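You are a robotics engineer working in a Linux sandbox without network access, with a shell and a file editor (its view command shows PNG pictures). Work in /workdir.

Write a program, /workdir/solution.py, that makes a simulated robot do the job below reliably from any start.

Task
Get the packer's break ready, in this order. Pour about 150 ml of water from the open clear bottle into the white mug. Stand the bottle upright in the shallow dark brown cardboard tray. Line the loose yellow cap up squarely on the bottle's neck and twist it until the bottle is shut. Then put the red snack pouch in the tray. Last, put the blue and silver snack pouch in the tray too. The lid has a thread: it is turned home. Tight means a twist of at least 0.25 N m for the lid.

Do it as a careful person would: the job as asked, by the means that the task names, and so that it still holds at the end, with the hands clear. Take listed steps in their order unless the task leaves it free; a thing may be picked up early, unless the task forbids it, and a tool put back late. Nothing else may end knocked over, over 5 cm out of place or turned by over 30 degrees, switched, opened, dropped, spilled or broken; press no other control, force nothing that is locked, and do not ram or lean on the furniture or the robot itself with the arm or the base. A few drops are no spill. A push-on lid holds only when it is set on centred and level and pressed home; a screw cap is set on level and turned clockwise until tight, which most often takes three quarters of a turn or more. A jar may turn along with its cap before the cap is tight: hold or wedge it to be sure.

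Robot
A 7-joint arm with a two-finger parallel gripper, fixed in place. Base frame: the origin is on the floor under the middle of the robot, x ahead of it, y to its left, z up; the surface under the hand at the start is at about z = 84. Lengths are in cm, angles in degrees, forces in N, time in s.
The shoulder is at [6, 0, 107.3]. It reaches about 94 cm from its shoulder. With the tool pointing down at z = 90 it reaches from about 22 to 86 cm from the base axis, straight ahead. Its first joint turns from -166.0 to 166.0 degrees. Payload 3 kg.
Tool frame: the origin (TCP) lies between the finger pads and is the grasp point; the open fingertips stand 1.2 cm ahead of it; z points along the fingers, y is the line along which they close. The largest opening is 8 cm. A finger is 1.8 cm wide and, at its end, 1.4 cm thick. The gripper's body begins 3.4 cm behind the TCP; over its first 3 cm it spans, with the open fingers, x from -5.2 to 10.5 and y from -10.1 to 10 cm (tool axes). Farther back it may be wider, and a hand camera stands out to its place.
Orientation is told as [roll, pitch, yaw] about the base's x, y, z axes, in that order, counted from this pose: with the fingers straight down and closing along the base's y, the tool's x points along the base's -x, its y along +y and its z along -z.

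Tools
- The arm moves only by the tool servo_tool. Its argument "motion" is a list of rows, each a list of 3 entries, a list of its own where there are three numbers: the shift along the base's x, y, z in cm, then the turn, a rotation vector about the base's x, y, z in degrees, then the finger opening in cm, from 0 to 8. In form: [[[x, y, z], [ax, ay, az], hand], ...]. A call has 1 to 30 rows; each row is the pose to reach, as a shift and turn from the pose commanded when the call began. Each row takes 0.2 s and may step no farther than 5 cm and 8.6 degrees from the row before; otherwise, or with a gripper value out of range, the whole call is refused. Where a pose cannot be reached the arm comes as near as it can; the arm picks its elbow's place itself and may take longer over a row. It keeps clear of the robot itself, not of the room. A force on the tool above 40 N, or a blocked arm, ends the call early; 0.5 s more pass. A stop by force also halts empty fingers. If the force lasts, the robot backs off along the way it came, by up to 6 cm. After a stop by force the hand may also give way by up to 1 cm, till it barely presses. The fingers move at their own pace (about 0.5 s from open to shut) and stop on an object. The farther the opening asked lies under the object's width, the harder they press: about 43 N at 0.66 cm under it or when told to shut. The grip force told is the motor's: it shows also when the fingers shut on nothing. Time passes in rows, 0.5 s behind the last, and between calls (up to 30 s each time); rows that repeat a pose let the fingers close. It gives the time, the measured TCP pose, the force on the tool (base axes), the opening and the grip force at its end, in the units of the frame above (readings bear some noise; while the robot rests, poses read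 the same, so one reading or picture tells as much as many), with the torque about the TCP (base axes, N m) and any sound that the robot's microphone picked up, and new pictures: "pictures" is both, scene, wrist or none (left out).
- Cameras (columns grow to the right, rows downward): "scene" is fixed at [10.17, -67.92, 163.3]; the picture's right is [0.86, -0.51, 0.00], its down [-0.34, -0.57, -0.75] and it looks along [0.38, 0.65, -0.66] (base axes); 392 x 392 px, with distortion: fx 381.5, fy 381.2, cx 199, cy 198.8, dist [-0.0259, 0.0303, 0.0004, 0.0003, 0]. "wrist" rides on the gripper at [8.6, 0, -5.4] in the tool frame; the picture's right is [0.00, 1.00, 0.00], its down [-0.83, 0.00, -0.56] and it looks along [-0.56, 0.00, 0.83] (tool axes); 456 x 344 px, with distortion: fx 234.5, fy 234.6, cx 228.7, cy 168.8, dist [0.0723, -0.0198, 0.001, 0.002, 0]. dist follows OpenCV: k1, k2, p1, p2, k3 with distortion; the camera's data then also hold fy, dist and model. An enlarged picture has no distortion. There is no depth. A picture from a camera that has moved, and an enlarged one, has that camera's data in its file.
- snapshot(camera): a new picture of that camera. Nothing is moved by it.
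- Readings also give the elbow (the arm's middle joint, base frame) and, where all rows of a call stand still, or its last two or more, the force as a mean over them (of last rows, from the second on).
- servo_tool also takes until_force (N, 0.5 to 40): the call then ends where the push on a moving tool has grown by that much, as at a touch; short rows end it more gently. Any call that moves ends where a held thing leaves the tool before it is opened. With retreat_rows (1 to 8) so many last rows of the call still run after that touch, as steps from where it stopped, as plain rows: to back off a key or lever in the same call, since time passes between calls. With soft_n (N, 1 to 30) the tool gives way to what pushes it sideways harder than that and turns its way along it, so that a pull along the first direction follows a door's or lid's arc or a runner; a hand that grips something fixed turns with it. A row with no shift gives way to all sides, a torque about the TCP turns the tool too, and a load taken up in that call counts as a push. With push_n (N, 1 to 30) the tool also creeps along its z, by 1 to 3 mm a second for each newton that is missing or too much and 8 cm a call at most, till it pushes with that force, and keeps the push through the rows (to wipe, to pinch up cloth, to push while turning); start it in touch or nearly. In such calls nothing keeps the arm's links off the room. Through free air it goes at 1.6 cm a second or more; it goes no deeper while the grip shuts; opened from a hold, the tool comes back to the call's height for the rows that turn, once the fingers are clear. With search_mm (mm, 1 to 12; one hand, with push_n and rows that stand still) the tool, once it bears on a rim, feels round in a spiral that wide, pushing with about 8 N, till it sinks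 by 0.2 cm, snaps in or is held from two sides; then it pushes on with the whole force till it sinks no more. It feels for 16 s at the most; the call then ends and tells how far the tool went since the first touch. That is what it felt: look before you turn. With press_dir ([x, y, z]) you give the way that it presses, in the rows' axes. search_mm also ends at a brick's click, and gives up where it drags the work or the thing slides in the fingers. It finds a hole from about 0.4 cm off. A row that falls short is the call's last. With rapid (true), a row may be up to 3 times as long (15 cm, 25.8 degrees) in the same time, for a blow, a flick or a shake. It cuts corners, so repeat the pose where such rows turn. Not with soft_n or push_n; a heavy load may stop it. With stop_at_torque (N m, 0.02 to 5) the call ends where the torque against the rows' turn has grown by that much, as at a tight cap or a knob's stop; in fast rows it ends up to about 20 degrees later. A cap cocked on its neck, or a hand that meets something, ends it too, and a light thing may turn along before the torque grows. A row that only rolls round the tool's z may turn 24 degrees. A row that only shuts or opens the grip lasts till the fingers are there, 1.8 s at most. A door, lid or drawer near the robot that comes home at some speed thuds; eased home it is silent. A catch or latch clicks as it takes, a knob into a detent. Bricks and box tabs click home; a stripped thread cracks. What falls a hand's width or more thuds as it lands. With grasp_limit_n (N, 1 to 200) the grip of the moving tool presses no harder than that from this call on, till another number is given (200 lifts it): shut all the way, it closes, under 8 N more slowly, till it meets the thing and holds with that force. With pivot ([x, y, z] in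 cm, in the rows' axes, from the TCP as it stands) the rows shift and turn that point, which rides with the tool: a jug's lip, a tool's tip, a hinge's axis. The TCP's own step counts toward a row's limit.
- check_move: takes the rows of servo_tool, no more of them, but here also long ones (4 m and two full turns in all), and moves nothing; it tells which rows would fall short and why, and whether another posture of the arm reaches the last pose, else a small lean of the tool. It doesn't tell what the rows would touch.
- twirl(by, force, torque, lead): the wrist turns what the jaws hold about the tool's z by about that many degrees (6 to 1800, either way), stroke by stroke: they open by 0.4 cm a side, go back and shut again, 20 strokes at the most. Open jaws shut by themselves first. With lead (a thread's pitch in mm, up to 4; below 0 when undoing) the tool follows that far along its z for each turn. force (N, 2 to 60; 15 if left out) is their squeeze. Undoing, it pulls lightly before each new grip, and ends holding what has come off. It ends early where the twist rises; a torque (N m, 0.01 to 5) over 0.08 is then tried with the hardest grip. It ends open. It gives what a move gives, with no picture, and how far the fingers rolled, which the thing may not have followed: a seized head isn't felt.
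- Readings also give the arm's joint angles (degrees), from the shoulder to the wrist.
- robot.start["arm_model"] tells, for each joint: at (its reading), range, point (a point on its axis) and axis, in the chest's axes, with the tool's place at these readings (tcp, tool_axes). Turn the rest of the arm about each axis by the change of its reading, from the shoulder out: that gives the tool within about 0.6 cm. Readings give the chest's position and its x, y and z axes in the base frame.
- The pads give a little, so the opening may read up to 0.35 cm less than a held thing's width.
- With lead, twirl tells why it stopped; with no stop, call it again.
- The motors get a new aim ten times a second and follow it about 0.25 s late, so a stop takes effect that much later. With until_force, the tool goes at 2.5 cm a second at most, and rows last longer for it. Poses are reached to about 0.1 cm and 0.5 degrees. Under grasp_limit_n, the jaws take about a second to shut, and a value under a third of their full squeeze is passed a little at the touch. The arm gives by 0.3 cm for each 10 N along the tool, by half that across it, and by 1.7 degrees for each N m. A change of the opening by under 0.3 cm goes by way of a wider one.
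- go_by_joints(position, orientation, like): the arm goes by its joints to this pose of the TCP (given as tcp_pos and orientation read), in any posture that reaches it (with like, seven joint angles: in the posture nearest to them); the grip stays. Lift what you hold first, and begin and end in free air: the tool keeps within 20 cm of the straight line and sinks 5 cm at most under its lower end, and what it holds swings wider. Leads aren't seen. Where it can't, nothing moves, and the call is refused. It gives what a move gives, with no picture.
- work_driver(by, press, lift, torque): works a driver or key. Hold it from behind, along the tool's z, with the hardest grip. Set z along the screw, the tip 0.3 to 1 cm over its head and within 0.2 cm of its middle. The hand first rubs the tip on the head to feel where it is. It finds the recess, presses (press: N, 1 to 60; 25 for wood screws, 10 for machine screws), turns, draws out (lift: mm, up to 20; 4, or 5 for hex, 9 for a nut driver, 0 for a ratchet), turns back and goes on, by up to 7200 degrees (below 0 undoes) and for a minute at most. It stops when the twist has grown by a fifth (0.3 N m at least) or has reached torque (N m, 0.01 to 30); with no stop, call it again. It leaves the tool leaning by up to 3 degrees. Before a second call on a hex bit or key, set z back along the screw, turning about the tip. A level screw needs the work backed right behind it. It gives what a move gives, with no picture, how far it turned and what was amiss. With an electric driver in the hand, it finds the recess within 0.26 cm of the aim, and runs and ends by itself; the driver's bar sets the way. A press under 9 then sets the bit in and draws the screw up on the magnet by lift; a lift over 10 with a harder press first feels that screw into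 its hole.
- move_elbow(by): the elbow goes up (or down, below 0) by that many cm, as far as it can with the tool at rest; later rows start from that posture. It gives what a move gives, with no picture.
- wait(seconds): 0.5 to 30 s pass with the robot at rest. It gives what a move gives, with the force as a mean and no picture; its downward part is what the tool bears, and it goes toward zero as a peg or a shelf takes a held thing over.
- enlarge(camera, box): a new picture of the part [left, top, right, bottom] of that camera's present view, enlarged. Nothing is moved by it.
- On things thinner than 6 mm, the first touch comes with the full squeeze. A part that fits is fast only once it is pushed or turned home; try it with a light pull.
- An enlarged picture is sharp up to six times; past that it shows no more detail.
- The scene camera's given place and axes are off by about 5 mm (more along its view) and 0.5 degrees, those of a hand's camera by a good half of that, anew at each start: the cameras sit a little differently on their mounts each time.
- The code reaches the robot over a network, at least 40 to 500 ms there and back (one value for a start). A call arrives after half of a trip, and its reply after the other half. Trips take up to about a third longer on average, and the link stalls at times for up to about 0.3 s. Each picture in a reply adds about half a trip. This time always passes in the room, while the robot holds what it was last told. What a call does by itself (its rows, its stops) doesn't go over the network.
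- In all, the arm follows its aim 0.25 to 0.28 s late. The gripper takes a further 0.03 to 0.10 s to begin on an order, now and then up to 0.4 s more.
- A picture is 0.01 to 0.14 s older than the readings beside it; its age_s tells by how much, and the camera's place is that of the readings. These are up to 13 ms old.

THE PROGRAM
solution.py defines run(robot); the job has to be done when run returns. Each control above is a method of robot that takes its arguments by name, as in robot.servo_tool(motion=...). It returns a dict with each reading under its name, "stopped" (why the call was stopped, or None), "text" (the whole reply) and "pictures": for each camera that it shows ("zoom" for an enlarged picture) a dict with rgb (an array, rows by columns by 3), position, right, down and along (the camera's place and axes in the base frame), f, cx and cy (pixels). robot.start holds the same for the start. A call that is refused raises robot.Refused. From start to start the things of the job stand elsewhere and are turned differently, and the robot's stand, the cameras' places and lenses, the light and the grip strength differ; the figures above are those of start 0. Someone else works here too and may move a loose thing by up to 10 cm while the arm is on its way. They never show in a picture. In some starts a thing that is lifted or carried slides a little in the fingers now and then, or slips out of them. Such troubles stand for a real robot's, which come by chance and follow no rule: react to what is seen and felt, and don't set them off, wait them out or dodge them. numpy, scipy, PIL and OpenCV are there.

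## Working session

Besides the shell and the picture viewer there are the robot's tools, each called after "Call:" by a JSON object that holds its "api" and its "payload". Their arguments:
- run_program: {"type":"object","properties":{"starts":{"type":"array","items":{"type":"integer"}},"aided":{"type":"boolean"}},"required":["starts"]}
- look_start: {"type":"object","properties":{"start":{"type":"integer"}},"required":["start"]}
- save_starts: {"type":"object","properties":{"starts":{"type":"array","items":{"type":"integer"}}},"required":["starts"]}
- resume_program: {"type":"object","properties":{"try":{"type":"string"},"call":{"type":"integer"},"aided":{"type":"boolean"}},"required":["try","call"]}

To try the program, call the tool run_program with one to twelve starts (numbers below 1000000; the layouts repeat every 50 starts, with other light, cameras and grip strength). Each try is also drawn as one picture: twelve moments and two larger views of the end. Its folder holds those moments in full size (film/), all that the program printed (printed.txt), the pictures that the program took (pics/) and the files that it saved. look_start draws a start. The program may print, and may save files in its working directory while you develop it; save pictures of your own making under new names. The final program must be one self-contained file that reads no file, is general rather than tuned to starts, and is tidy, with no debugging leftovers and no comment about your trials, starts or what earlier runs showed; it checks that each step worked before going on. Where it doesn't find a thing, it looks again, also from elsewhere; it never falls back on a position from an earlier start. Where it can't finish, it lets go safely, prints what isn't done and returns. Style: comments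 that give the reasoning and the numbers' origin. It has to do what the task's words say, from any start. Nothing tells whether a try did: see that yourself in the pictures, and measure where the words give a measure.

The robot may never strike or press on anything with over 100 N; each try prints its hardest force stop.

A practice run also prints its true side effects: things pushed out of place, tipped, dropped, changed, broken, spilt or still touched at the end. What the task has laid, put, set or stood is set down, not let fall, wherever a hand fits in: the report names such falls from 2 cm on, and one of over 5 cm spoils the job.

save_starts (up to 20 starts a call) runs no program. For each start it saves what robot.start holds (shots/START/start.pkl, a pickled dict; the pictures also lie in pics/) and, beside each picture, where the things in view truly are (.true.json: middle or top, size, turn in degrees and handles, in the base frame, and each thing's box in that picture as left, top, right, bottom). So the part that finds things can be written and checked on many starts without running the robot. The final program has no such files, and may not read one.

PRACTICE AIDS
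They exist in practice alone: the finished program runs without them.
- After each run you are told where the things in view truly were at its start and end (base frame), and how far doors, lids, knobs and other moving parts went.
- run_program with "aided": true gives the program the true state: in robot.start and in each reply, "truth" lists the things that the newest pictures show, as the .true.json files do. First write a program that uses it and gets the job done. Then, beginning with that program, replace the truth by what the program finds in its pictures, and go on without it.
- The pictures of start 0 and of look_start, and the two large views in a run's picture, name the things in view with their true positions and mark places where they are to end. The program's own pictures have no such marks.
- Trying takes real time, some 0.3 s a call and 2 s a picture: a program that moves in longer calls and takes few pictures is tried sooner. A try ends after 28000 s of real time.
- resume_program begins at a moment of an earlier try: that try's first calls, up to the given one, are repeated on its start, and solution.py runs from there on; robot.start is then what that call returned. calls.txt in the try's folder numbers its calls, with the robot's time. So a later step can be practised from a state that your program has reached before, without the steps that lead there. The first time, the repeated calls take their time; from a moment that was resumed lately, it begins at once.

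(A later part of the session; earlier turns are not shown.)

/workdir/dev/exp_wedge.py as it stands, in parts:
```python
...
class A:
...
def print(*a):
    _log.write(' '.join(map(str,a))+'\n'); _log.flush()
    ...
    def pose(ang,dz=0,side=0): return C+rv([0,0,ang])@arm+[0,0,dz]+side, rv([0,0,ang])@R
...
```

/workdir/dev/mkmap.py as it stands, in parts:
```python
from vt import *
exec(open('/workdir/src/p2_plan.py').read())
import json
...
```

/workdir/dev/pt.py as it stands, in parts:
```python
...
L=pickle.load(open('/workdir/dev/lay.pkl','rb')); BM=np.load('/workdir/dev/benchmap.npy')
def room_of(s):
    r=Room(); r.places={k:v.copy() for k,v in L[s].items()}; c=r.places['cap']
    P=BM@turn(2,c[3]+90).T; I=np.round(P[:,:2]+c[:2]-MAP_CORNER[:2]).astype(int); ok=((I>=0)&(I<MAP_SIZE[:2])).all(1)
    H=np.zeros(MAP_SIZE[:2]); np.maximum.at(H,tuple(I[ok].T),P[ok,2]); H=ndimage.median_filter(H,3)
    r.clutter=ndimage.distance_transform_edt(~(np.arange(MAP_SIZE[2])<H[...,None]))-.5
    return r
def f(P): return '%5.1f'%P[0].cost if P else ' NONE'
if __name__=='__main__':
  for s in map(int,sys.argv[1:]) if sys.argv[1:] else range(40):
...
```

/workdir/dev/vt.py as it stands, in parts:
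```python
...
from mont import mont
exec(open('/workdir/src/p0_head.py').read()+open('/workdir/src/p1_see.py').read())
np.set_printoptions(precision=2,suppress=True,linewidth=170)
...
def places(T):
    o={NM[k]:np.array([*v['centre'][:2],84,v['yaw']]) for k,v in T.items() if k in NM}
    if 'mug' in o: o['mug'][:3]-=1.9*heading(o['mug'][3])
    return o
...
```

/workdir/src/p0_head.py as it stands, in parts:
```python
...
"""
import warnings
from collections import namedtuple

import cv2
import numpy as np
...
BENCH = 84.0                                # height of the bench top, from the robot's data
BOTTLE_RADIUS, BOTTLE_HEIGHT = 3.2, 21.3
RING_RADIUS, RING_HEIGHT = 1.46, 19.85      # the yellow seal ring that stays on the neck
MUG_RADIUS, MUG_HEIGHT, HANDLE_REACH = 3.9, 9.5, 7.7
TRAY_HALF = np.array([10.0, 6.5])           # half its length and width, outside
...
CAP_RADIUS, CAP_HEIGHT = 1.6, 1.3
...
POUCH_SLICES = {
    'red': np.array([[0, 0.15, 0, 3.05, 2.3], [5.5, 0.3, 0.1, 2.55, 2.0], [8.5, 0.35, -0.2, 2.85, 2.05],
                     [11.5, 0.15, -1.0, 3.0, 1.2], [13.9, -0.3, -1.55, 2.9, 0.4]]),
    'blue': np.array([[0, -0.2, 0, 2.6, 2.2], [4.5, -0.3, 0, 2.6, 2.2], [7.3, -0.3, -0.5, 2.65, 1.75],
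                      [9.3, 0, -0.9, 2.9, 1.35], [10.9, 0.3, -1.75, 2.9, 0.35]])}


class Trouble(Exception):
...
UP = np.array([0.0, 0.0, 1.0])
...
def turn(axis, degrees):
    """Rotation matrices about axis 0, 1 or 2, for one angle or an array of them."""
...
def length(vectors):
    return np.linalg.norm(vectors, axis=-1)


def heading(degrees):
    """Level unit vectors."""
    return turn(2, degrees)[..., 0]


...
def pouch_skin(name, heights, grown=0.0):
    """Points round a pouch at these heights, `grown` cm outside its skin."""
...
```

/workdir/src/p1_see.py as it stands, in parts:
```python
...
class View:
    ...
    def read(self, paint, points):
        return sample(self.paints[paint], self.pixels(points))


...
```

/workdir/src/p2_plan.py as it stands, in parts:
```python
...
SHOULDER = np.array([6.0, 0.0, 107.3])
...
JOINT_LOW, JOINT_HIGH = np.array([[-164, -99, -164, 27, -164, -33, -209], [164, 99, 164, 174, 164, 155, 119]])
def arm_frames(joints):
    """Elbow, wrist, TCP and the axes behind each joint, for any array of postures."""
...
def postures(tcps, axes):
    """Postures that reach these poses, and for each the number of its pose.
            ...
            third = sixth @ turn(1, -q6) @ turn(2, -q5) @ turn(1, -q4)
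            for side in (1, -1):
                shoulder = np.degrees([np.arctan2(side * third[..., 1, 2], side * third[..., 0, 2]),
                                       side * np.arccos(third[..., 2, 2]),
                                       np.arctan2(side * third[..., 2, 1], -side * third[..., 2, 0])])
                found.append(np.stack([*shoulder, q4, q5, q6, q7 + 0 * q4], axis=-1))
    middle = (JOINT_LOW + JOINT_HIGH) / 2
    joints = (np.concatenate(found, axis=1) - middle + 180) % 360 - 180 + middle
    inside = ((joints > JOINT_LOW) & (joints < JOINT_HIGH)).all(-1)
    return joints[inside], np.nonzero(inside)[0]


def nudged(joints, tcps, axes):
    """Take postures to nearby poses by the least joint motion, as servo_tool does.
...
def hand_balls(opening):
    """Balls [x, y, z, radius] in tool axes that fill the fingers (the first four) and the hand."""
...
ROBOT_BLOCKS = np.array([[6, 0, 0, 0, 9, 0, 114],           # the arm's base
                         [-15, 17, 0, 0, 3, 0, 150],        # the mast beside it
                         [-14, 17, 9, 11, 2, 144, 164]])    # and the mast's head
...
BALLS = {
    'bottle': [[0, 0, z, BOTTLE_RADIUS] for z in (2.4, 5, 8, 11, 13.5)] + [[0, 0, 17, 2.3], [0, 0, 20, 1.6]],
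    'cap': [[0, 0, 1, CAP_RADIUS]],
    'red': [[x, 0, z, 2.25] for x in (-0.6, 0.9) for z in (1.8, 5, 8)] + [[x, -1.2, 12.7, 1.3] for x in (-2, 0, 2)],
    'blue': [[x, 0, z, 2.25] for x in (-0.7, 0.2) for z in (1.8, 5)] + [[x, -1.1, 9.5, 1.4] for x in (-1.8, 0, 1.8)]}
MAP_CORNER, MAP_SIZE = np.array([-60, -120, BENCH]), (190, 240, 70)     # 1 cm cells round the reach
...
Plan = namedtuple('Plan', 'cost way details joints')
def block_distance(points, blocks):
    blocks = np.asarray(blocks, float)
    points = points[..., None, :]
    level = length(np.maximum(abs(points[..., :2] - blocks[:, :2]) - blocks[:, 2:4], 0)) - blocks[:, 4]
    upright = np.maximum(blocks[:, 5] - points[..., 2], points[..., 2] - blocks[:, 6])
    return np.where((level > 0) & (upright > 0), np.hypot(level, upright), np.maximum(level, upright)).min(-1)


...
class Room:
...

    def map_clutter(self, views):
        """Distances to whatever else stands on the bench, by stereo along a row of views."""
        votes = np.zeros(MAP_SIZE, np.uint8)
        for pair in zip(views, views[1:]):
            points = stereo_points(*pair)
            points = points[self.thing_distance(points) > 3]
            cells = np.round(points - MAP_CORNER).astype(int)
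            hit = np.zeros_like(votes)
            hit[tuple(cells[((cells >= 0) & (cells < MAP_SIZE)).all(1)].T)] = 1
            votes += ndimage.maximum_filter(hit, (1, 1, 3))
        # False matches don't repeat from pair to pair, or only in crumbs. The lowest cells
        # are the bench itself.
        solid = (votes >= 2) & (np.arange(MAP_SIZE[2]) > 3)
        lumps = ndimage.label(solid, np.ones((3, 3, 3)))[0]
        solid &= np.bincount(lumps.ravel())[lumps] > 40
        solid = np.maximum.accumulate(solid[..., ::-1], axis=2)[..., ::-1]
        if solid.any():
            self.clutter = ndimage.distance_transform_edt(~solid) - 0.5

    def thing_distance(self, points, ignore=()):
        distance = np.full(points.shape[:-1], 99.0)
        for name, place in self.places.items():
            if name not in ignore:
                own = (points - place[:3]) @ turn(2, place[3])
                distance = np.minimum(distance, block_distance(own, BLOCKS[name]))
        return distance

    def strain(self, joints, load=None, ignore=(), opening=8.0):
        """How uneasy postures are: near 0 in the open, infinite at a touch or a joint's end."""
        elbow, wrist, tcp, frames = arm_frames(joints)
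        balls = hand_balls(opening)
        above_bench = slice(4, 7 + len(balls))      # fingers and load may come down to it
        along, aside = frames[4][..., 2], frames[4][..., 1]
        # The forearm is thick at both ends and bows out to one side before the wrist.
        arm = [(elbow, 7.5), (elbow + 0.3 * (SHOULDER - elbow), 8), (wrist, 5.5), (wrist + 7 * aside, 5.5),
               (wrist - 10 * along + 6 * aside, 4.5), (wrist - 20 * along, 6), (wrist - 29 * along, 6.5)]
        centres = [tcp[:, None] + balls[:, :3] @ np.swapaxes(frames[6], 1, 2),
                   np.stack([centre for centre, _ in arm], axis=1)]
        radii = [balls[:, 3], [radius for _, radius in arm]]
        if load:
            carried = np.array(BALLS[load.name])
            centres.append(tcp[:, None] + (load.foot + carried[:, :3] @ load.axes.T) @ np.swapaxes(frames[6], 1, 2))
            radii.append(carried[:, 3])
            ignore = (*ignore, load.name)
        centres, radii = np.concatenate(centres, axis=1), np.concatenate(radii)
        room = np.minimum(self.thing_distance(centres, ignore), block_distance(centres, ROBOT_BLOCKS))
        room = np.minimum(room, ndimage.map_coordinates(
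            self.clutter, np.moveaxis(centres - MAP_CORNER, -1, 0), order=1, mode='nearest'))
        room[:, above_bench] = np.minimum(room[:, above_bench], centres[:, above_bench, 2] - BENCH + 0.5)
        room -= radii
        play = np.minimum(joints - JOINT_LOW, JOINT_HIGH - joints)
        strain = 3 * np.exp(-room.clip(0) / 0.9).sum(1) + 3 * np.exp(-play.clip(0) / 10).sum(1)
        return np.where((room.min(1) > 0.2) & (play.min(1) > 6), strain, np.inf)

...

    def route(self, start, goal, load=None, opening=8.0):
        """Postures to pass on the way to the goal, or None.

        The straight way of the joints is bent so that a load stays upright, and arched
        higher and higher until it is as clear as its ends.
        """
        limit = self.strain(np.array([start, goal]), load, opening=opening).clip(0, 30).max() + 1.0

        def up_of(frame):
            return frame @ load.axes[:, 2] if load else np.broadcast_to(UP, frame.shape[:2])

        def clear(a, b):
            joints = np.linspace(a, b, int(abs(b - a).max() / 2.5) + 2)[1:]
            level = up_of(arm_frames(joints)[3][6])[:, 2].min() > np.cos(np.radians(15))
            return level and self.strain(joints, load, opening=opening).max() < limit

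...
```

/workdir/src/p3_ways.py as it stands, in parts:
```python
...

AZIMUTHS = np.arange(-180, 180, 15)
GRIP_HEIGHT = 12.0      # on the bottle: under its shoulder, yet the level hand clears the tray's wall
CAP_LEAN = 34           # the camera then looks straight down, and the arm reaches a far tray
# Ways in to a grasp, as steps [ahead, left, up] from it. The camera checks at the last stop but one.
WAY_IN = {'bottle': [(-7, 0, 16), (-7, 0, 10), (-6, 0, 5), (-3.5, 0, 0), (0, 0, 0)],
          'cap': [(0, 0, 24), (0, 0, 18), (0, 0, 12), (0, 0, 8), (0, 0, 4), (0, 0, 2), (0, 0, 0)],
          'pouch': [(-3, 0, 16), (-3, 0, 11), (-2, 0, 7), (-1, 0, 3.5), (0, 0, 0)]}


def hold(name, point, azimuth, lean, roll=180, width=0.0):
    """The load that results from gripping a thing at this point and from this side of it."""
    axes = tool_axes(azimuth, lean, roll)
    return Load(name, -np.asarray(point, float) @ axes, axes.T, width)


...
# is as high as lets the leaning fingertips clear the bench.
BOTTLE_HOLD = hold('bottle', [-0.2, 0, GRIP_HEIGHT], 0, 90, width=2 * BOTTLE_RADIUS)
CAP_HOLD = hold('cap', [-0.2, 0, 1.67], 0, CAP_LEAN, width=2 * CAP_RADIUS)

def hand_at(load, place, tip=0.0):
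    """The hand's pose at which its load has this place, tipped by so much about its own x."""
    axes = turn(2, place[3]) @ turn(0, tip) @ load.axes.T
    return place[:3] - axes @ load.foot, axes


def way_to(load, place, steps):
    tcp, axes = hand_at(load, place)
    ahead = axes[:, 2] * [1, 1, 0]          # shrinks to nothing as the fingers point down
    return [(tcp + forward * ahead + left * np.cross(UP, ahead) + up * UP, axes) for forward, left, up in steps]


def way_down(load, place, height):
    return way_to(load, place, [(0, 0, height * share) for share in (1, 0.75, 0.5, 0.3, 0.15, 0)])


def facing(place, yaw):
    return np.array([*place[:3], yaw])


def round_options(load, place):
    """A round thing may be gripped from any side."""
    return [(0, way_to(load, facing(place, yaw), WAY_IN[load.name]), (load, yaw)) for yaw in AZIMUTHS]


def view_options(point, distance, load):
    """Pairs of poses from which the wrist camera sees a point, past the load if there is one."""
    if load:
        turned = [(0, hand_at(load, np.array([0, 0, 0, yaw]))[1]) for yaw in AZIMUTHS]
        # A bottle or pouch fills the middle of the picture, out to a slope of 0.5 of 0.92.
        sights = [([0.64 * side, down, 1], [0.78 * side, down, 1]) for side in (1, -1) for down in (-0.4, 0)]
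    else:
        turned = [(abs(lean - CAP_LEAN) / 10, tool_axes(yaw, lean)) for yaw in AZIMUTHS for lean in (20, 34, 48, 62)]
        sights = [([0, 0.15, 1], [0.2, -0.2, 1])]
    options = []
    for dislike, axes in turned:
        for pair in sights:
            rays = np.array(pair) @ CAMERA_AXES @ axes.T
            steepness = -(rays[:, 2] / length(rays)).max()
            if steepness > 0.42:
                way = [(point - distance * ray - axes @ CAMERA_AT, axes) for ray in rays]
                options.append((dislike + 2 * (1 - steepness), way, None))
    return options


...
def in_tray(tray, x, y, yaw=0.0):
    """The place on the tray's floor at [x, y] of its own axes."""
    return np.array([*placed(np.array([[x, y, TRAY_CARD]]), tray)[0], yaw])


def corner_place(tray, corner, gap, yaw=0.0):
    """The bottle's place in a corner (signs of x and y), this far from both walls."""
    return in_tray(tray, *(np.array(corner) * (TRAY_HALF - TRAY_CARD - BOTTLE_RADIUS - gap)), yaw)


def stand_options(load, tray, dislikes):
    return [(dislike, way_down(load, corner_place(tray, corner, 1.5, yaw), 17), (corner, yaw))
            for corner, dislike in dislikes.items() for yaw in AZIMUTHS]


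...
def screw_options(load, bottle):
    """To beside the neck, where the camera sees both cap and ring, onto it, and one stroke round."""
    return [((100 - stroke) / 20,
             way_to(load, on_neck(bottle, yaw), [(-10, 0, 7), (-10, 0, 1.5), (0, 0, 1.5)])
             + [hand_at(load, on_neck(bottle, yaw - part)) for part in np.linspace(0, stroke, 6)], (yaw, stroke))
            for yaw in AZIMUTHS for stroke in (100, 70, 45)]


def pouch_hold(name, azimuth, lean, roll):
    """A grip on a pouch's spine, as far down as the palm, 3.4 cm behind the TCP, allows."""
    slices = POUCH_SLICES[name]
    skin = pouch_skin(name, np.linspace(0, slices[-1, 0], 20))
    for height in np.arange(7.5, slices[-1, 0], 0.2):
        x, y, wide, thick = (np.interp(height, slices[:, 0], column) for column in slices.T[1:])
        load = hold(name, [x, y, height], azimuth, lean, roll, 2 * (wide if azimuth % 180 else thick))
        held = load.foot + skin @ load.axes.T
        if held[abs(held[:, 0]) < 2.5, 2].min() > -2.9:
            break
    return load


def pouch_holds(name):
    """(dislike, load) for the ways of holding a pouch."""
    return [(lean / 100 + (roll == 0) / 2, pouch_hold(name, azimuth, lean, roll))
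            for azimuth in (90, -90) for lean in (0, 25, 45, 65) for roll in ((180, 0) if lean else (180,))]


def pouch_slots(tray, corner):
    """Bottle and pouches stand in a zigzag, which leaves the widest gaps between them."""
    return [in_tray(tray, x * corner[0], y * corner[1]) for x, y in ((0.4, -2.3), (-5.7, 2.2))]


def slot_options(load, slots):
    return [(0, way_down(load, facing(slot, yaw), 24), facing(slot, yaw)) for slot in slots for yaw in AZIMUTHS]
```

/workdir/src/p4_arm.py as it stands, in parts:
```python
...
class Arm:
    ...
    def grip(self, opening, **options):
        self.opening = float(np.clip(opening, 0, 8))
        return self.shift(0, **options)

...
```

View /workdir/dev/t.png

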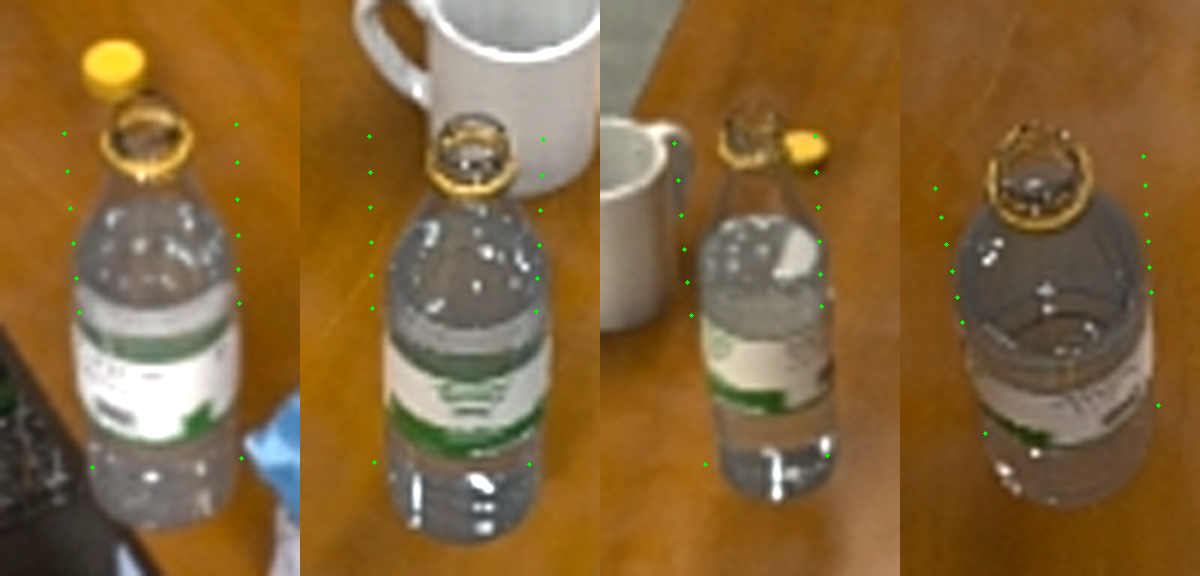

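```bash
cd /workdir && python3 - <<'EOF'
s=open('src/p2_plan.py').read()
a=s.index("    def strain(self, joints"); b=s.index("    def route(self")
s=s[:a]+'''    def crowding(self, centres, radii, ignore, off_bench=slice(None)):
        """How hemmed in sets of balls are: near 0 in the open, infinite at a touch."""
        room = np.minimum(self.thing_distance(centres, ignore), block_distance(centres, ROBOT_BLOCKS))
        room = np.minimum(room, ndimage.map_coordinates(
            self.clutter, np.moveaxis(centres - MAP_CORNER, -1, 0), order=1, mode='nearest'))
        room[:, off_bench] = np.minimum(room[:, off_bench], centres[:, off_bench, 2] - BENCH + 0.5)
        room -= radii
        return np.where((room > 0.2).all(1), 3 * np.exp(-room.clip(0) / 0.9).sum(1), np.inf)

    def hand_strain(self, tcps, axes, load=None, ignore=(), opening=8.0):
        balls = hand_balls(opening)
        off_bench = slice(4, len(balls))    # fingers and load may come down to the bench
        if load:
            carried = np.array(BALLS[load.name])
            balls = np.vstack([balls, np.c_[load.foot + carried[:, :3] @ load.axes.T, carried[:, 3]]])
            ignore = (*ignore, load.name)
        return self.crowding(tcps[:, None] + balls[:, :3] @ np.swapaxes(axes, 1, 2), balls[:, 3], ignore, off_bench)

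    def arm_strain(self, joints):
        elbow, wrist, _, frames = arm_frames(joints)
        along, aside = frames[4][..., 2], frames[4][..., 1]
        # The forearm is thick at both ends and bows out to one side before the wrist.
        centres, radii = zip((elbow, 7.5), (elbow + 0.3 * (SHOULDER - elbow), 8), (wrist, 5.5),
                             (wrist + 7 * aside, 5.5), (wrist - 10 * along + 6 * aside, 4.5),
                             (wrist - 20 * along, 6), (wrist - 29 * along, 6.5))
        play = np.minimum(joints - JOINT_LOW, JOINT_HIGH - joints)
        near_ends = np.where((play > 6).all(1), 3 * np.exp(-play.clip(0) / 10).sum(1), np.inf)
        return near_ends + self.crowding(np.stack(centres, axis=1), np.array(radii), ())

    def strain(self, joints, **hand):
        """How uneasy postures are, from what is near and from joints close to their ends."""
        _, _, tcps, frames = arm_frames(joints)
        return self.hand_strain(tcps, frames[6], **hand) + self.arm_strain(joints)

    def follow(self, joints, tcps, axes, **hand):
        """Run postures along their ways. Returns the worst strain and the last postures."""
        worst = np.zeros(len(joints))
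        for k in range(tcps.shape[1]):
            before = joints
            joints, miss = nudged(joints, tcps[:, k], axes[:, k])
            worst = np.maximum(worst, self.strain(joints, **hand) + (abs(joints - before).max(1) / 25) ** 4)
            worst[miss > 0.3] = np.inf
        return worst, joints

    def plans(self, options, **hand):
        """Plans for the options (dislike, way, details) that can be run, the easiest first.

        A way is tightest at its end, so postures are chosen there and run backward.
        """
        if not options:
            return []
        dislikes, ways, details = zip(*options)
        tcps, axes = (np.array([way[-1][part] for way in ways]) for part in (0, 1))
        cost = self.hand_strain(tcps, axes, **hand) + dislikes
        free = np.flatnonzero(np.isfinite(cost))
        joints, choice = postures(tcps[free], axes[free])
        # Both shoulder branches give the same shape of arm; the one that faces the work is kept.
        ahead = abs(joints[:, 2]) < 110
        joints, choice = joints[ahead], free[choice[ahead]]
        cost = cost[choice] + self.arm_strain(joints)
        order = np.argsort(cost)[:np.isfinite(cost).sum()]
        keep = [k for number in np.unique(choice[order]) for k in order[choice[order] == number][:9:2]]
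        if not keep:
            return []
        joints, choice = joints[keep], choice[keep]
        tcps, axes = (np.array([[pose[part] for pose in ways[k][::-1]] for k in choice]) for part in (0, 1))
        worst, joints = self.follow(joints, tcps, axes, **hand)
        cost = worst + np.array(dislikes)[choice]
        return [Plan(cost[k], ways[choice[k]], details[choice[k]], joints[k])
                for k in np.argsort(cost) if np.isfinite(cost[k])]

'''+s[b:]
s=s.replace("self.strain(np.array([start, goal]), load, opening=opening)","self.strain(np.array([start, goal]), load=load, opening=opening)").replace("self.strain(joints, load, opening=opening)","self.strain(joints, load=load, opening=opening)")
s=s.replace('''    def map_clutter(self''','''    def supposing(self, **places):
        """The room as it would be with things at other places, or, for None, taken away."""
        room = copy.copy(self)
        room.places = {name: place for name, place in {**self.places, **places}.items() if place is not None}
        return room

    def map_clutter(self''')
open('src/p2_plan.py','w').write(s)
s=open('src/p0_head.py').read()
s=s.replace("import warnings","import copy\nimport warnings").replace("MUG_RADIUS, MUG_HEIGHT, HANDLE_REACH = 3.9, 9.5, 7.7","MUG_RADIUS, MUG_HEIGHT = 3.9, 9.5")
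open('src/p0_head.py','w').write(s)

s=open('src/p3_ways.py').read()
s=s.replace('''# Ways in to a grasp, as steps [ahead, left, up] from it. The camera checks at the last stop but one.
WAY_IN = {'bottle': [(-7, 0, 16), (-7, 0, 10), (-6, 0, 5), (-3.5, 0, 0), (0, 0, 0)],
          'cap': [(0, 0, 24), (0, 0, 18), (0, 0, 12), (0, 0, 8), (0, 0, 4), (0, 0, 2), (0, 0, 0)],
          'pouch': [(-3, 0, 16), (-3, 0, 11), (-2, 0, 7), (-1, 0, 3.5), (0, 0, 0)]}
''','''# The way in to the bottle, as steps (ahead, up) from the grip: down past its neck, then onto it.
BOTTLE_WAY_IN = [(-7, 17), (-7, 11), (-5.5, 6), (-2, 1.5), (0, 0)]
''')
a=s.index("BOTTLE_HOLD ="); b=s.index("def hand_at")
s=s[:a]+'''BOTTLE_HOLDS = [(dislike, hold('bottle', [-short, 0, GRIP_HEIGHT], 0, lean, width=2 * BOTTLE_RADIUS))
                for dislike, short, lean in ((0, 0.2, 90), (2, 0.45, 75))]
CAP_HOLD = hold('cap', [-0.2, 0, 1.67], 0, CAP_LEAN, width=2 * CAP_RADIUS)


'''+s[b:]
a=s.index("def way_to"); b=s.index("def view_options")
s=s[:a]+'''def way_to(load, place, steps):
    tcp, axes = hand_at(load, place)
    return [(tcp + ahead * heading(place[3]) + up * UP, axes) for ahead, up in steps]


def way_down(load, place, height):
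    tcp, axes = hand_at(load, place)
    return [(tcp + height * share * UP, axes) for share in (1, 0.7, 0.45, 0.2, 0)]


def facing(place, yaw):
    return np.array([*place[:3], yaw])


def grip_options(load, place):
    """Ways in to a grip. A round thing may be taken from any side."""
    if load.name == 'bottle':
        return [(0, way_to(load, facing(place, yaw), BOTTLE_WAY_IN), (load, yaw)) for yaw in AZIMUTHS]
    yaws = AZIMUTHS if load.name == 'cap' else [place[3]]
    return [(0, way_down(load, facing(place, yaw), 18), (load, yaw)) for yaw in yaws]


'''+s[b:]
s=s.replace("[(-10, 0, 7), (-10, 0, 1.5), (0, 0, 1.5)]","[(-10, 7), (-10, 1.5), (0, 1.5)]")
a=s.index("def pouch_hold(")
s=s[:a]+'''def pouch_holds(name):
    """(dislike, load) for the ways of holding a pouch.

    Toward its top a pouch is a wedge that would squirt out of the fingers. They find parallel
    faces on its two side seams, at any height, and on its front and back at the waist.
    """
    slices = POUCH_SLICES[name]
    top = slices[-1, 0]
    skin = pouch_skin(name, np.linspace(0, top, 15))
    sweep = np.concatenate([skin - drop * UP for drop in np.arange(0, 8, 0.5)])

    def first_that_fits(grips, *side):
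        """The palm, 3.4 cm behind the TCP, must pass the pouch by 6 mm as the hand comes down."""
        for height, short in grips:
            x, y, wide, thick = (np.interp(height, slices[:, 0], column) for column in slices.T[1:])
            width = 2 * length(heading(side[0] + 90) * [wide, thick, 0])
            load = hold(name, [x, y, height] - short * heading(side[0]), *side, width=width)
            held = load.foot + sweep @ load.axes.T
            if (held[:, 2] > np.where(abs(held[:, 0]) < 2.5, -2.8, -3.6 - 0.5 * held[:, 0].clip(0, 2.5)))[abs(held[:, 0] - 3) < 9].all():
                return load
        return None

    by_seams = [(top - depth, short) for depth in (2.9, 2.6, 2.3) for short in (0, 0.3)]
    by_waist = [(POUCH_WAIST[name], short) for short in (0.3, 0.5, 0.7)]
    holds = [(lean / 100 + (roll == 0) + abs(skew) / 10, first_that_fits(by_seams, side + skew, lean, roll))
             for side in (90, -90) for skew in (0, 10, -10)
             for lean, roll in ((0, 180), (20, 180), (38, 180), (55, 180), (72, 180), (20, 0), (40, 0))]
    holds += [(2 + abs(skew) / 15, first_that_fits(by_waist, side + skew, lean))
              for side in (0, 180) for skew in (0, 15, -15, 30, -30) for lean in (76, 88)]
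    return [(dislike, load) for dislike, load in holds if load]


def slot_options(load, tray):
    """Places all over the tray's floor. A pouch's middle stays 3.4 cm from the walls."""
    slots = [in_tray(tray, x, y) for x in np.linspace(-6, 6, 7) for y in (-2.7, 0, 2.7)]
    ways = {yaw: way_down(load, np.array([0, 0, 0, yaw]), 18) for yaw in tray[3] + AZIMUTHS}
    return [(0, [(tcp + slot[:3], axes) for tcp, axes in way], facing(slot, yaw))
            for slot in slots for yaw, way in ways.items()]
'''
open('src/p3_ways.py','w').write(s)
s=open('src/p0_head.py').read()
s=s.replace("[10.9, 0.3, -1.75, 2.9, 0.35]])}\n","[10.9, 0.3, -1.75, 2.9, 0.35]])}\nPOUCH_WAIST = {'red': 7.2, 'blue': 5.0}     # up to here a pouch keeps its thickness\n")
open('src/p0_head.py','w').write(s)

s=open('dev/pt.py').read()
s=s[:s.index("if __name__")]+'''
def pouch_best(r,n,count=8):
    F=sorted([(A[0].cost+d,k,A[0]) for k,(d,h) in enumerate(H[n]) for A in [r.plans(grip_options(h,r.places[n]),ignore=[n])] if A],key=lambda x:x[0])
    res=[]
    for c,k,A in F[:count]:
        h=H[n][k][1]; B=r.plans(slot_options(h,r.places['tray']),load=h,opening=7.5)
        res+=[(c+b.cost,k,c,b.details) for b in B[:1]]
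    return len(F),sorted(res,key=lambda x:x[0])
H={n:pouch_holds(n) for n in ('red','blue')}
def hd(h): z=h.axes[2]; return 'az%d/%d'%(np.degrees(np.arctan2(-h.axes[1,0],h.axes[1,1])),np.degrees(np.arccos(-z[2])))
if __name__=='__main__':
  if len(sys.argv)>1:
    for n in H: print(n,len(H[n]),[hd(h)+str(-h.foot@h.axes) for d,h in H[n]])
  for s in map(int,sys.argv[1:]) if sys.argv[1:] else range(40):
    r=room_of(s); P=r.places; o=[]; t0=time.time(); BH=BOTTLE_HOLDS[0][1]
    o.append('b'+''.join(f(r.plans(grip_options(h,P['bottle']),ignore=['bottle'])) for _,h in BOTTLE_HOLDS))
    for c in [(1,1),(1,-1),(-1,1),(-1,-1)]:
        A=r.plans(stand_options(BH,P['tray'],{c:0}),load=BH)
        r2=r.supposing(bottle=corner_place(P['tray'],c,0),cap=None)
        B=r2.plans(screw_options(CAP_HOLD,r2.places['bottle']),load=CAP_HOLD,ignore=['bottle'],opening=4)
        t='[%4.1f'%(A[0].cost+B[0].cost) if A and B else '[--'
        if A and B:
            for n in ('red','blue'):
                k,res=pouch_best(r2,n,30)
                if not res: t+=' NO%d'%k; break
                t+=' %4.1f %s'%(res[0][0],hd(H[n][res[0][1]][1])); r2=r2.supposing(**{n:res[0][3]})
        o.append(t+']')
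    print('%2d'%s,' '.join(o),'%.0fs'%(time.time()-t0),flush=True)
'''
open('dev/pt.py','w').write(s)
EOF
python3 dev/pt.py 0 7
```

```text
red 54 ['az-90/0[ 0.2 -0.9 11.3]', 'az-90/19[ 0.2 -0.9 11.3]', 'az-90/38[ 0.2 -1.2 11. ]', 'az-90/54[ 0.2 -0.9 11. ]', 'az-90/72[ 0.2 -0.9 11. ]', 'az90/19[ 0.2 -0.9 11.3]', 'az90/40[ 0.2 -1.2 11. ]', 'az-80/0[ 0.2 -0.9 11.3]', 'az-80/19[ 0.2 -1.2 11.3]', 'az-80/38[ 0.2 -0.9 11.3]', 'az-80/54[ 0.2 -0.9 11. ]', 'az-80/72[ 0.2 -0.9 11. ]', 'az100/19[ 0.2 -1.2 11.3]', 'az100/40[ 0.2 -0.9 11.3]', 'az-100/0[ 0.2 -0.9 11.3]', 'az-100/19[ 0.1 -1.2 11.3]', 'az-100/38[ 0.1 -1.2 11.3]', 'az-100/54[ 0.2 -0.9 11. ]', 'az-100/72[ 0.2 -0.9 11. ]', 'az80/19[ 0.1 -1.2 11.3]', 'az80/40[ 0.1 -1.2 11.3]', 'az90/0[ 0.2 -0.9 11.3]', 'az90/19[ 0.2 -0.9 11. ]', 'az90/38[ 0.2 -0.9 11. ]', 'az90/54[ 0.2 -0.9 11. ]', 'az90/72[ 0.2 -0.9 11. ]', 'az-90/19[ 0.2 -0.9 11. ]', 'az-90/40[ 0.2 -0.9 11. ]', 'az100/0[ 0.2 -0.9 11.3]', 'az100/19[ 0.2 -0.9 11. ]', 'az100/38[ 0.2 -0.9 11. ]', 'az100/54[ 0.2 -0.9 11. ]', 'az100/72[ 0.2 -0.9 11. ]', 'az-80/19[ 0.2 -0.9 11. ]', 'az-80/40[ 0.2 -0.9 11. ]', 'az80/0[ 0.2 -0.9 11.3]', 'az80/19[ 0.2 -0.9 11. ]', 'az80/38[ 0.2 -0.9 11. ]', 'az80/54[ 0.2 -0.9 11. ]', 'az80/72[ 0.2 -0.9 11. ]', 'az-100/19[ 0.2 -0.9 11. ]', 'az-100/40[ 0.2 -0.9 11. ]', 'az165/88[-0.2  0.1  7.2]', 'az150/76[0.1 0.1 7.2]', 'az150/88[0.1 0.1 7.2]', 'az0/76[ 1.  -0.1  7.2]', 'az0/88[ 0.6 -0.1  7.2]', 'az14/76[0.8 0.1 7.2]', 'az15/88[0.6 0.  7.2]', 'az-15/88[ 0.6 -0.1  7.2]', 'az30/76[0.6 0.1 7.2]', 'az30/88[0.6 0.1 7.2]', 'az-29/76[ 0.9 -0.4  7.2]', 'az-29/88[ 0.6 -0.2  7.2]']
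blue 55 ['az-90/0[-0.1 -0.7  8.3]', 'az-90/19[-0.1 -0.8  8.6]', 'az-90/38[-0.1 -1.   8.3]', 'az-90/54[-0.2 -0.9  8. ]', 'az-90/72[-0.2 -0.6  8. ]', 'az90/19[-0.1 -0.8  8.6]', 'az90/40[-0.1 -1.   8.3]', 'az-80/0[-0.1 -0.7  8.3]', 'az-80/19[-0.1 -0.8  8.6]', 'az-80/38[-0.1 -1.1  8.6]', 'az-80/54[-0.1 -1.   8.3]', 'az-80/72[-0.2 -0.6  8. ]', 'az100/19[-0.1 -0.8  8.6]', 'az100/40[-0.1 -1.1  8.6]', 'az-100/0[-0.1 -0.7  8.3]', 'az-100/19[-0.1 -0.8  8.6]', 'az-100/38[-0.1 -0.8  8.6]', 'az-100/54[-0.2 -0.9  8. ]', 'az-100/72[-0.2 -0.6  8. ]', 'az80/19[-0.1 -0.8  8.6]', 'az80/40[-0.1 -0.8  8.6]', 'az90/0[-0.1 -0.7  8.3]', 'az90/19[-0.2 -0.6  8. ]', 'az90/38[-0.2 -0.6  8. ]', 'az90/54[-0.2 -0.6  8. ]', 'az90/72[-0.2 -0.6  8. ]', 'az-90/19[-0.2 -0.6  8. ]', 'az-90/40[-0.2 -0.6  8. ]', 'az100/0[-0.1 -0.7  8.3]', 'az100/19[-0.2 -0.6  8. ]', 'az100/38[-0.2 -0.6  8. ]', 'az100/54[-0.2 -0.6  8. ]', 'az100/72[-0.2 -0.6  8. ]', 'az-80/19[-0.2 -0.6  8. ]', 'az-80/40[-0.2 -0.6  8. ]', 'az80/0[-0.1 -0.7  8.3]', 'az80/19[-0.2 -0.6  8. ]', 'az80/38[-0.2 -0.6  8. ]', 'az80/54[-0.2 -0.6  8. ]', 'az80/72[-0.2 -0.6  8. ]', 'az-100/19[-0.2 -0.6  8. ]', 'az-100/40[-0.2 -0.6  8. ]', 'az180/76[-0.8 -0.1  5. ]', 'az180/88[-0.6 -0.1  5. ]', 'az-165/76[-1.  -0.3  5. ]', 'az-165/88[-0.6 -0.2  5. ]', 'az165/76[-0.6 -0.   5. ]', 'az165/88[-0.6 -0.   5. ]', 'az-150/76[-0.9 -0.4  5. ]', 'az-150/88[-0.6 -0.2  5. ]', 'az150/76[-0.6  0.1  5. ]', 'az150/88[-0.6  0.1  5. ]', 'az15/88[-0. -0.  5.]', 'az30/76[-0.   0.1  5. ]', 'az30/88[-0.   0.1  5. ]']
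 0 b  0.4  0.4 [--] [ 6.9  1.3 az-90/19 NO31] [ 5.8  1.7 az90/54 10.7 az-90/54] [ 4.6  3.5 az90/72 NO31] 20s
 7 b  0.1  0.1 [--] [--] [--] [ 9.4 NO15] 1s
```

```bash
cd /workdir && sed -i 's/np.where(abs(held\[:, 0\]) < 2.5, -2.8,/np.where(abs(held[:, 0]) < 2.5, -2.95,/; s/by 6 mm as/by 4.5 mm as/' src/p3_ways.py && python3 - <<'EOF'
import sys; sys.path.insert(0,'/workdir/dev')
from pt import *
for s in range(40):
    P=L[s]; t=P['tray']; az=np.degrees(np.arctan2(t[1],t[0]-6)); r=P['red']; azr=np.degrees(np.arctan2(r[1],r[0]-6))
    print('%d:t%d/%d r%d/%d'%(s,np.hypot(t[0]-6,t[1]),(t[3]-az+90)%180-90,np.hypot(r[0]-6,r[1]),(r[3]-azr+90)%180-90),end='  ')
EOF
(timeout 570 python3 dev/pt.py $(seq 1 19) | tail -n +3 > /tmp/a.txt &  timeout 570 python3 dev/pt.py $(seq 20 39) | tail -n +3 > /tmp/b.txt; wait); cat /tmp/a.txt /tmp/b.txt | sed 's/az//g'
```

```text
0:t82/-64 r65/-67  1:t87/57 r57/32  2:t79/-68 r76/48  3:t75/30 r57/86  4:t73/-9 r72/39  5:t63/-1 r83/23  6:t80/-85 r75/-54  7:t88/-73 r82/45  8:t83/13 r69/23  9:t89/17 r65/83  10:t75/34 r77/-12  11:t82/-68 r68/-83  12:t71/80 r71/39  13:t70/59 r58/-23  14:t83/87 r70/36  15:t86/-22 r90/-38  16:t83/-77 r59/-35  17:t74/46 r60/-7  18:t78/40 r71/-85  19:t82/12 r90/26  20:t86/-53 r66/-25  21:t86/74 r65/-4  22:t72/68 r54/51  23:t75/44 r70/46  24:t81/85 r67/-37  25:t75/16 r62/-39  26:t79/54 r81/0  27:t83/-23 r76/68  28:t82/-86 r58/41  29:t67/-18 r79/-29  30:t62/5 r63/49  31:t61/-9 r73/-31  32:t83/20 r54/51  33:t83/-65 r87/61  34:t71/2 r54/50  35:t81/4 r80/-56  36:t79/-51 r83/19  37:t82/-33 r73/17  38:t82/-17 r74/7  39:t76/52 r87/-30   1 b  0.5  0.4 [--] [--] [ 6.6  5.1 -90/72 NO40] [--] 8s
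 2 b  0.1  0.0 [ 5.1  2.3 90/38 NO40] [ 5.5  1.5 90/38 10.2 -90/54] [ 4.8  1.1 90/38 NO40] [ 7.6  1.2 90/38 10.6 90/40] 23s
 3 b  0.1  0.1 [ 5.4  0.8 90/0 NO41] [ 6.6  0.8 90/0 11.0 -90/38] [ 3.2  5.2 90/19 14.4 -100/38] [ 4.3  2.2 -90/19 13.5 -100/54] 33s
 4 b  0.3  0.2 [ 5.7  1.0 90/0 13.0 -100/38] [ 5.3  1.0 90/0 NO30] [ 4.9  3.5 90/54 11.1 -100/38] [ 5.7  3.2 90/19 11.6 -100/54] 28s
 5 b  0.2  0.1 [ 2.5  2.7 90/72  9.6 -90/54] [ 2.7  2.7 90/72 10.8 -90/38] [ 3.9  2.2 90/72 12.2 -90/54] [ 4.0 NO0] 9s
 6 b  0.1  0.1 [ 5.4  2.3 90/40 NO28] [ 6.7  2.0 90/19 11.4 -80/54] [ 5.4  1.4 -90/54 NO28] [ 7.3  1.4 -90/54 11.0 90/40] 23s
 7 b  0.1  0.1 [--] [--] [--] [ 9.4 18.8 100/40 NO2] 2s
 8 b  0.1  0.0 [--] [--] [ 6.3 NO33] [ 5.3 NO34] 4s
 9 b  0.1  0.1 [ 8.1  9.7 -90/54 NO47] [ 6.7 NO28] [--] [--] 8s
10 b  0.1  0.0 [ 5.6  8.1 -100/19 NO12] [ 6.4  2.0 -90/38 10.8 -80/54] [--] [--] 7s
11 b  0.2  0.1 [--] [ 5.7  1.0 -90/19 NO44] [ 5.9  2.1 -90/38 15.3 -100/38] [ 4.1  2.4 -90/38 NO44] 15s
12 b  0.2  0.1 [ 4.2  3.3 90/0 NO41] [ 3.9  2.7 90/0 11.2 -80/54] [ 3.6  1.0 90/0 NO41] [ 4.5  0.9 90/0 12.8 -90/54] 23s
13 b  0.2  0.1 [ 4.3  0.8 90/0 NO0] [ 4.1  0.8 90/0 NO0] [ 3.9  0.9 90/0 NO0] [ 4.3  0.8 90/0 NO0] 30s
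14 b  0.3  0.1 [ 9.3  1.4 90/38  9.5 -90/54] [ 5.3  2.0 90/38 NO30] [ 8.8  1.6 90/54 11.2 -100/54] [ 5.9  1.8 90/54 NO30] 23s
15 b  0.1  0.1 [--] [--] [ 5.8 NO6] [ 4.6 NO7] 1s
16 b  0.1  0.1 [--] [ 5.8  1.3 -90/38 NO41] [ 7.1  1.4 -90/54 15.3 -100/38] [ 4.5  1.5 -90/54 NO41] 18s
17 b  0.1  0.1 [ 3.8  1.0 -90/19 12.7 -100/38] [ 3.3  1.8 -90/54 NO36] [ 5.1  0.7 90/0 12.4 -100/38] [ 4.6  0.7 90/0 NO36] 28s
18 b  0.5  0.1 [ 4.5  2.1 90/54 11.0 -100/54] [ 4.7  3.3 90/19 NO6] [ 6.8  1.1 90/0 10.6 -100/54] [ 4.9  1.1 90/0 NO6] 18s
19 b  0.1  0.1 [ 5.3 16.8 -15/76 NO38] [ 5.0 NO2] [--] [--] 2s
20 b  0.2  0.2 [ 5.2  6.1 -90/54 NO11] [ 6.9  2.8 -90/54 16.0 100/40] [--] [--] 8s
21 b  0.2  0.0 [ 9.2  1.5 -90/54 NO2] [--] [ 6.0  2.1 -90/54 NO2] [--] 11s
22 b  0.3  0.2 [ 4.6  0.8 90/0 12.5 -80/54] [ 3.4  0.9 90/0 NO5] [ 4.7  0.8 90/0 12.7 -80/54] [ 4.1  0.8 90/0 NO5] 38s
23 b  0.1  0.1 [ 5.2  0.8 90/0 NO14] [ 5.9  0.8 90/0 11.5 -100/54] [ 4.5  2.3 -90/38 NO14] [ 4.6  1.2 -90/19 12.4 -100/54] 27s
24 b  0.2  0.1 [ 7.3  1.3 -90/54 NO6] [ 9.1  1.3 -90/54 NO6] [ 5.0  1.6 -90/38 NO6] [ 7.9  1.4 -90/38 NO6] 21s
25 b NONE  4.6 [--] [--] [10.5  2.6 -90/54 NO36] [ 6.9  4.2 -90/54 NO36] 11s
26 b  0.1  0.1 [ 5.0 15.2 -29/76 NO38] [ 8.4 15.1 -15/76  6.5 -90/19] [ 4.2 15.8 -15/76 NO38] [ 4.8 14.9 -15/76 NO38] 12s
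27 b  0.2  0.1 [--] [--] [ 4.7 15.7 -100/38 NO45] [ 4.7 NO31] 8s
28 b  0.3  0.4 [ 4.3  1.5 -90/54 NO25] [ 6.5  1.4 -90/54 NO25] [ 5.6  1.1 -90/38 NO25] [ 8.4  1.0 -90/19 NO25] 26s
29 b  0.1  0.1 [ 3.8  2.5 -90/19  9.4 -80/38] [ 3.9  1.6 -90/38 14.8 -80/54] [ 2.6  2.6 90/19 14.4 -100/54] [ 2.6  2.3 -90/38  8.6 -80/38] 15s
30 b  0.2  0.1 [ 2.8  0.8 90/0 10.1 -90/38] [ 2.6  1.5 -90/38 15.9 -100/38] [ 3.7  0.7 90/0 11.3 -90/38] [ 3.6  0.7 90/0 10.1 -90/38] 40s
31 b  0.2  0.2 [ 2.9  1.9 90/0 15.1 -90/19] [ 3.4  1.5 -90/0 19.4 -90/19] [ 2.4  1.5 -90/0 19.5 -90/19] [ 2.5  1.4 -90/0 14.3 -90/19] 24s
32 b  0.2  0.2 [--] [--] [ 4.7 12.5 90/38 NO13] [ 5.1  6.1 -90/54 NO13] 7s
33 b  0.1  0.1 [ 5.1  5.6 90/54 NO33] [ 7.4  4.1 80/54 10.7 -90/38] [ 7.4  1.4 90/54 NO33] [--] 8s
34 b  0.2  0.1 [ 2.9  1.7 -90/0  9.6 -90/54] [ 2.9  1.6 -90/0 11.2 -80/54] [ 5.1  0.7 90/0 10.6 -100/54] [ 4.7  0.7 90/0 11.2 -100/38] 31s
35 b  2.4  0.6 [--] [--] [ 4.5 10.3 -100/54 NO13] [ 4.5  6.2 -90/72 17.3 80/19] 5s
36 b  0.6  0.3 [ 4.3 18.9 150/76 NO15] [ 4.5 18.2 150/76 NO15] [ 4.9 20.1 150/76  5.4 90/40] [ 8.9 18.8 150/76  8.3 -90/54] 5s
37 b  0.1  0.1 [--] [ 8.9  1.2 90/38 NO35] [ 4.8  9.6 100/38 11.8 80/19] [ 4.7 10.9 90/38 NO35] 14s
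38 b  0.1  0.1 [ 4.4 NO23] [ 4.7  9.9 100/38 17.1 -80/19] [--] [--] 5s
39 b  0.1  0.1 [ 5.4  3.5 80/72 14.2 -80/19] [ 4.3  3.9 80/72 NO31] [ 6.3  3.8 80/72 NO31] [ 4.6  4.3 80/54 NO31] 12s
```

```bash
cd /workdir && python3 - <<'EOF'
s=open('src/p2_plan.py').read()
a=s.index("    def crowding(self"); b=s.index("    def arm_strain")
s=s[:a]+'''    def crowding(self, centres, radii, ignore=(), off_bench=slice(None)):
        """How hemmed in each ball is: near 0 in the open, infinite at a touch."""
        room = np.minimum(self.thing_distance(centres, ignore), block_distance(centres, ROBOT_BLOCKS))
        room = np.minimum(room, ndimage.map_coordinates(
            self.clutter, np.moveaxis(centres - MAP_CORNER, -1, 0), order=1, mode='nearest'))
        room[:, off_bench] = np.minimum(room[:, off_bench], centres[:, off_bench, 2] - BENCH + 0.5)
        room -= radii
        return np.where(room > 0.2, 3 * np.exp(-room.clip(0) / 0.9), np.inf)

    def hand_strain(self, tcps, axes, load=None, ignore=(), opening=8.0):
        balls = hand_balls(opening)
        own = len(balls)
        if load:
            carried = np.array(BALLS[load.name])
            balls = np.vstack([balls, np.c_[load.foot + carried[:, :3] @ load.axes.T, carried[:, 3]]])
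            ignore = (*ignore, load.name)
        # Fingers and load may come down to the bench, and a graze by the load does the least harm.
        crowding = self.crowding(tcps[:, None] + balls[:, :3] @ np.swapaxes(axes, 1, 2), balls[:, 3],
                                 ignore, slice(4, own))
        return crowding[:, :own].sum(1) + crowding[:, own:].sum(1) / 2

'''+s[b:]
s=s.replace("np.array(radii), ())","np.array(radii)).sum(1)")
s=s.replace('''        # Both shoulder branches give the same shape of arm; the one that faces the work is kept.
        ahead = abs(joints[:, 2]) < 110
        joints, choice = joints[ahead], free[choice[ahead]]
''','''        choice = free[choice]
''')
s=s.replace('''    inside = ((joints > JOINT_LOW) & (joints < JOINT_HIGH)).all(-1)
''','''    # Both shoulder branches give the same shape of arm; the one that faces the work is kept.
    inside = ((joints > JOINT_LOW) & (joints < JOINT_HIGH)).all(-1) & (abs(joints[..., 2]) < 110)
''')
open('src/p2_plan.py','w').write(s)
s=open('src/p3_ways.py').read()
s=s.replace("turn(2, place[3]) @ turn(0, tip) @ load.axes.T\n    return place[:3] -","turn(2, place[..., 3]) @ turn(0, tip) @ load.axes.T\n    return place[..., :3] -")
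s=s[:s.index("def slot_options")]+'''class Stowage:
    """Which hold and which spot in the tray suit the pouches that are still to go in."""

    # A pouch's middle keeps 3.4 cm from the walls, or 3 with its flat side to an end wall.
    SPOTS = [(x, y) for x in (-6, -4, -2, 0, 2, 4, 6) for y in (-2.9, 2.9)] + [(-6.6, 0), (-1, 0), (1, 0), (6.6, 0)]

    def __init__(self, room, names):
        tray = room.places['tray']
        self.slots = np.array([[in_tray(tray, *spot, tray[3] + yaw) for yaw in AZIMUTHS] for spot in self.SPOTS])
        self.tables = []                    # for each pouch its holds, with the arm's cost at each slot
        for name in names:
            grips = [(dislike + plan.cost, load) for dislike, load in pouch_holds(name)
                     for plan in room.plans(grip_options(load, room.places[name]), ignore=[name])[:1]]
            room = room.supposing(**{name: None})
            self.tables.append([(load, cost + self.arm_costs(room, load))
                                for cost, load in sorted(grips, key=itemgetter(0))[:20]])

    def arm_costs(self, room, load):
        joints, choice = postures(*hand_at(load, self.slots.reshape(-1, 4)))
        costs = np.full(self.slots.shape[:2], np.inf)
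        np.minimum.at(costs.ravel(), choice, room.arm_strain(joints))
        return costs

    def choices(self, room, number=0):
        """(cost, load, slot) for a pouch, the best first, counting in the pouch that follows it."""
        table, found = self.tables[number], []
        if not table:
            return found
        costs = np.array([cost for _, cost in table])
        for (load, _), cost in zip(table, costs):
            within = np.isfinite(cost)
            cost[within] += room.hand_strain(*hand_at(load, self.slots[within]), load)
        for spot, slots in enumerate(self.slots):
            for yaw in np.argsort(costs[:, spot].min(0))[:3]:
                cost, load = costs[:, spot, yaw].min(), table[costs[:, spot, yaw].argmin()][0]
                if np.isfinite(cost) and number + 1 < len(self.tables):
                    following = self.choices(room.supposing(**{load.name: slots[yaw]}), number + 1)
                    cost += following[0][0] if following else NO_WAY
                found.append((cost, load, slots[yaw]))
        return sorted((choice for choice in found if np.isfinite(choice[0])), key=itemgetter(0))
'''
s=s.replace("AZIMUTHS = np.arange(-180, 180, 15)\n","AZIMUTHS = np.arange(-180, 180, 15)\nNO_WAY = 100.0          # the cost of a later step for which no way is known yet\n")
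open('src/p3_ways.py','w').write(s)
s=open('src/p0_head.py').read()
s=s.replace("from collections import namedtuple\n","from collections import namedtuple\nfrom operator import itemgetter\n")
open('src/p0_head.py','w').write(s)
s=open('dev/pt.py').read()
s=s[:s.index("def pouch_best")]+'''
def hd(h): z=h.axes[2]; return '%d/%d'%(round(np.degrees(np.arctan2(-h.axes[1,0],h.axes[1,1]))),round(np.degrees(np.arccos(-z[2]))))
if __name__=='__main__':
  for s in map(int,sys.argv[1:]) if sys.argv[1:] else range(40):
    r=room_of(s); P=r.places; o=[]; t0=time.time(); BH=BOTTLE_HOLDS[0][1]; r=r.supposing(bottle=None)
    S=Stowage(r.supposing(cap=None),['red','blue']); o.append('%d,%d %.0fs'%(len(S.tables[0]),len(S.tables[1]),time.time()-t0))
    for c in [(1,1),(1,-1),(-1,1),(-1,-1)]:
        A=r.plans(stand_options(BH,P['tray'],{c:0}),load=BH)
        r2=r.supposing(bottle=corner_place(P['tray'],c,0),cap=None)
        B=r2.plans(screw_options(CAP_HOLD,r2.places['bottle']),load=CAP_HOLD,ignore=['bottle'],opening=4)
        t='[%4.1f'%(A[0].cost+B[0].cost) if A and B else '[--'
        if A and B:
            C=S.choices(r2)
            t+=' %4.1f %s %s'%(C[0][0],hd(C[0][1]),((C[0][2][:3]-P['tray'][:3])@turn(2,P['tray'][3]))[:2].round().astype(int)*c) if C else ' NO'
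        o.append(t+']')
    print('%2d'%s,' '.join(o),'%.0fs'%(time.time()-t0),flush=True)
'''
open('dev/pt.py','w').write(s)
EOF
(timeout 570 python3 dev/pt.py 1 7 8 9 13 15 19 > /tmp/a.txt &  timeout 570 python3 dev/pt.py 21 24 25 27 28 32 36  > /tmp/b.txt; wait); cat /tmp/a.txt /tmp/b.txt
```

```text
 1 20,20 6s [--] [--] [ 5.9 104.5 -90/55 [-4  3]] [--] 6s
 7 18,2 3s [--] [--] [--] [ 8.7 110.4 -100/38 [-2  3]] 3s
 8 20,20 6s [--] [--] [ 4.9 NO] [ 4.3 NO] 7s
 9 20,20 7s [ 7.4 15.2 -90/55 [-2 -3]] [ 6.0 NO] [--] [--] 8s
13 20,0 3s [ 3.7 101.7 -90/38 [-1  0]] [ 3.4 101.4 -90/55 [-1  0]] [ 3.2 101.8 -90/55 [-1  0]] [ 3.6 101.3 -90/55 [-1  0]] 5s
15 7,20 4s [--] [--] [ 4.8 NO] [ 3.7 NO] 4s
19 4,20 3s [ 4.4 23.3 -15/76 [-6 -3]] [ 4.2 NO] [--] [--] 5s
21 20,2 3s [ 8.5 102.3 -90/55 [-1  0]] [--] [ 5.4 103.7 -90/38 [-4  3]] [--] 4s
24 20,6 3s [ 6.7  9.9 -90/55 [-1  0]] [ 8.4  9.2 -90/55 [-1  0]] [ 4.3 11.8 -90/38 [-1  0]] [ 7.2 10.6 -90/38 [-2  3]] 12s
25 20,20 6s [--] [ 6.1 13.7 90/20 [-6 -3]] [ 5.6  8.2 -90/55 [ 2 -3]] [ 5.1 14.6 -90/55 [0 3]] 25s
27 20,20 7s [--] [--] [ 4.0 25.3 -100/38 [-4 -3]] [ 4.0 NO] 10s
28 20,20 6s [ 3.6  8.5 -90/55 [-1  0]] [ 5.8  7.7 -90/55 [-1  0]] [ 4.9  9.1 -90/55 [-1  0]] [ 7.7  8.2 -90/55 [-1  0]] 27s
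32 20,13 5s [--] [--] [ 4.0 112.6 -100/38 [-6 -3]] [ 4.4 16.5 90/38 [-7  0]] 9s
36 3,15 3s [ 3.5 116.3 150/76 [-6  3]] [ 3.8 22.6 150/76 [-6 -3]] [ 3.8 22.2 150/76 [ 0 -3]] [ 7.9 21.1 150/76 [ 0 -3]] 10s
```

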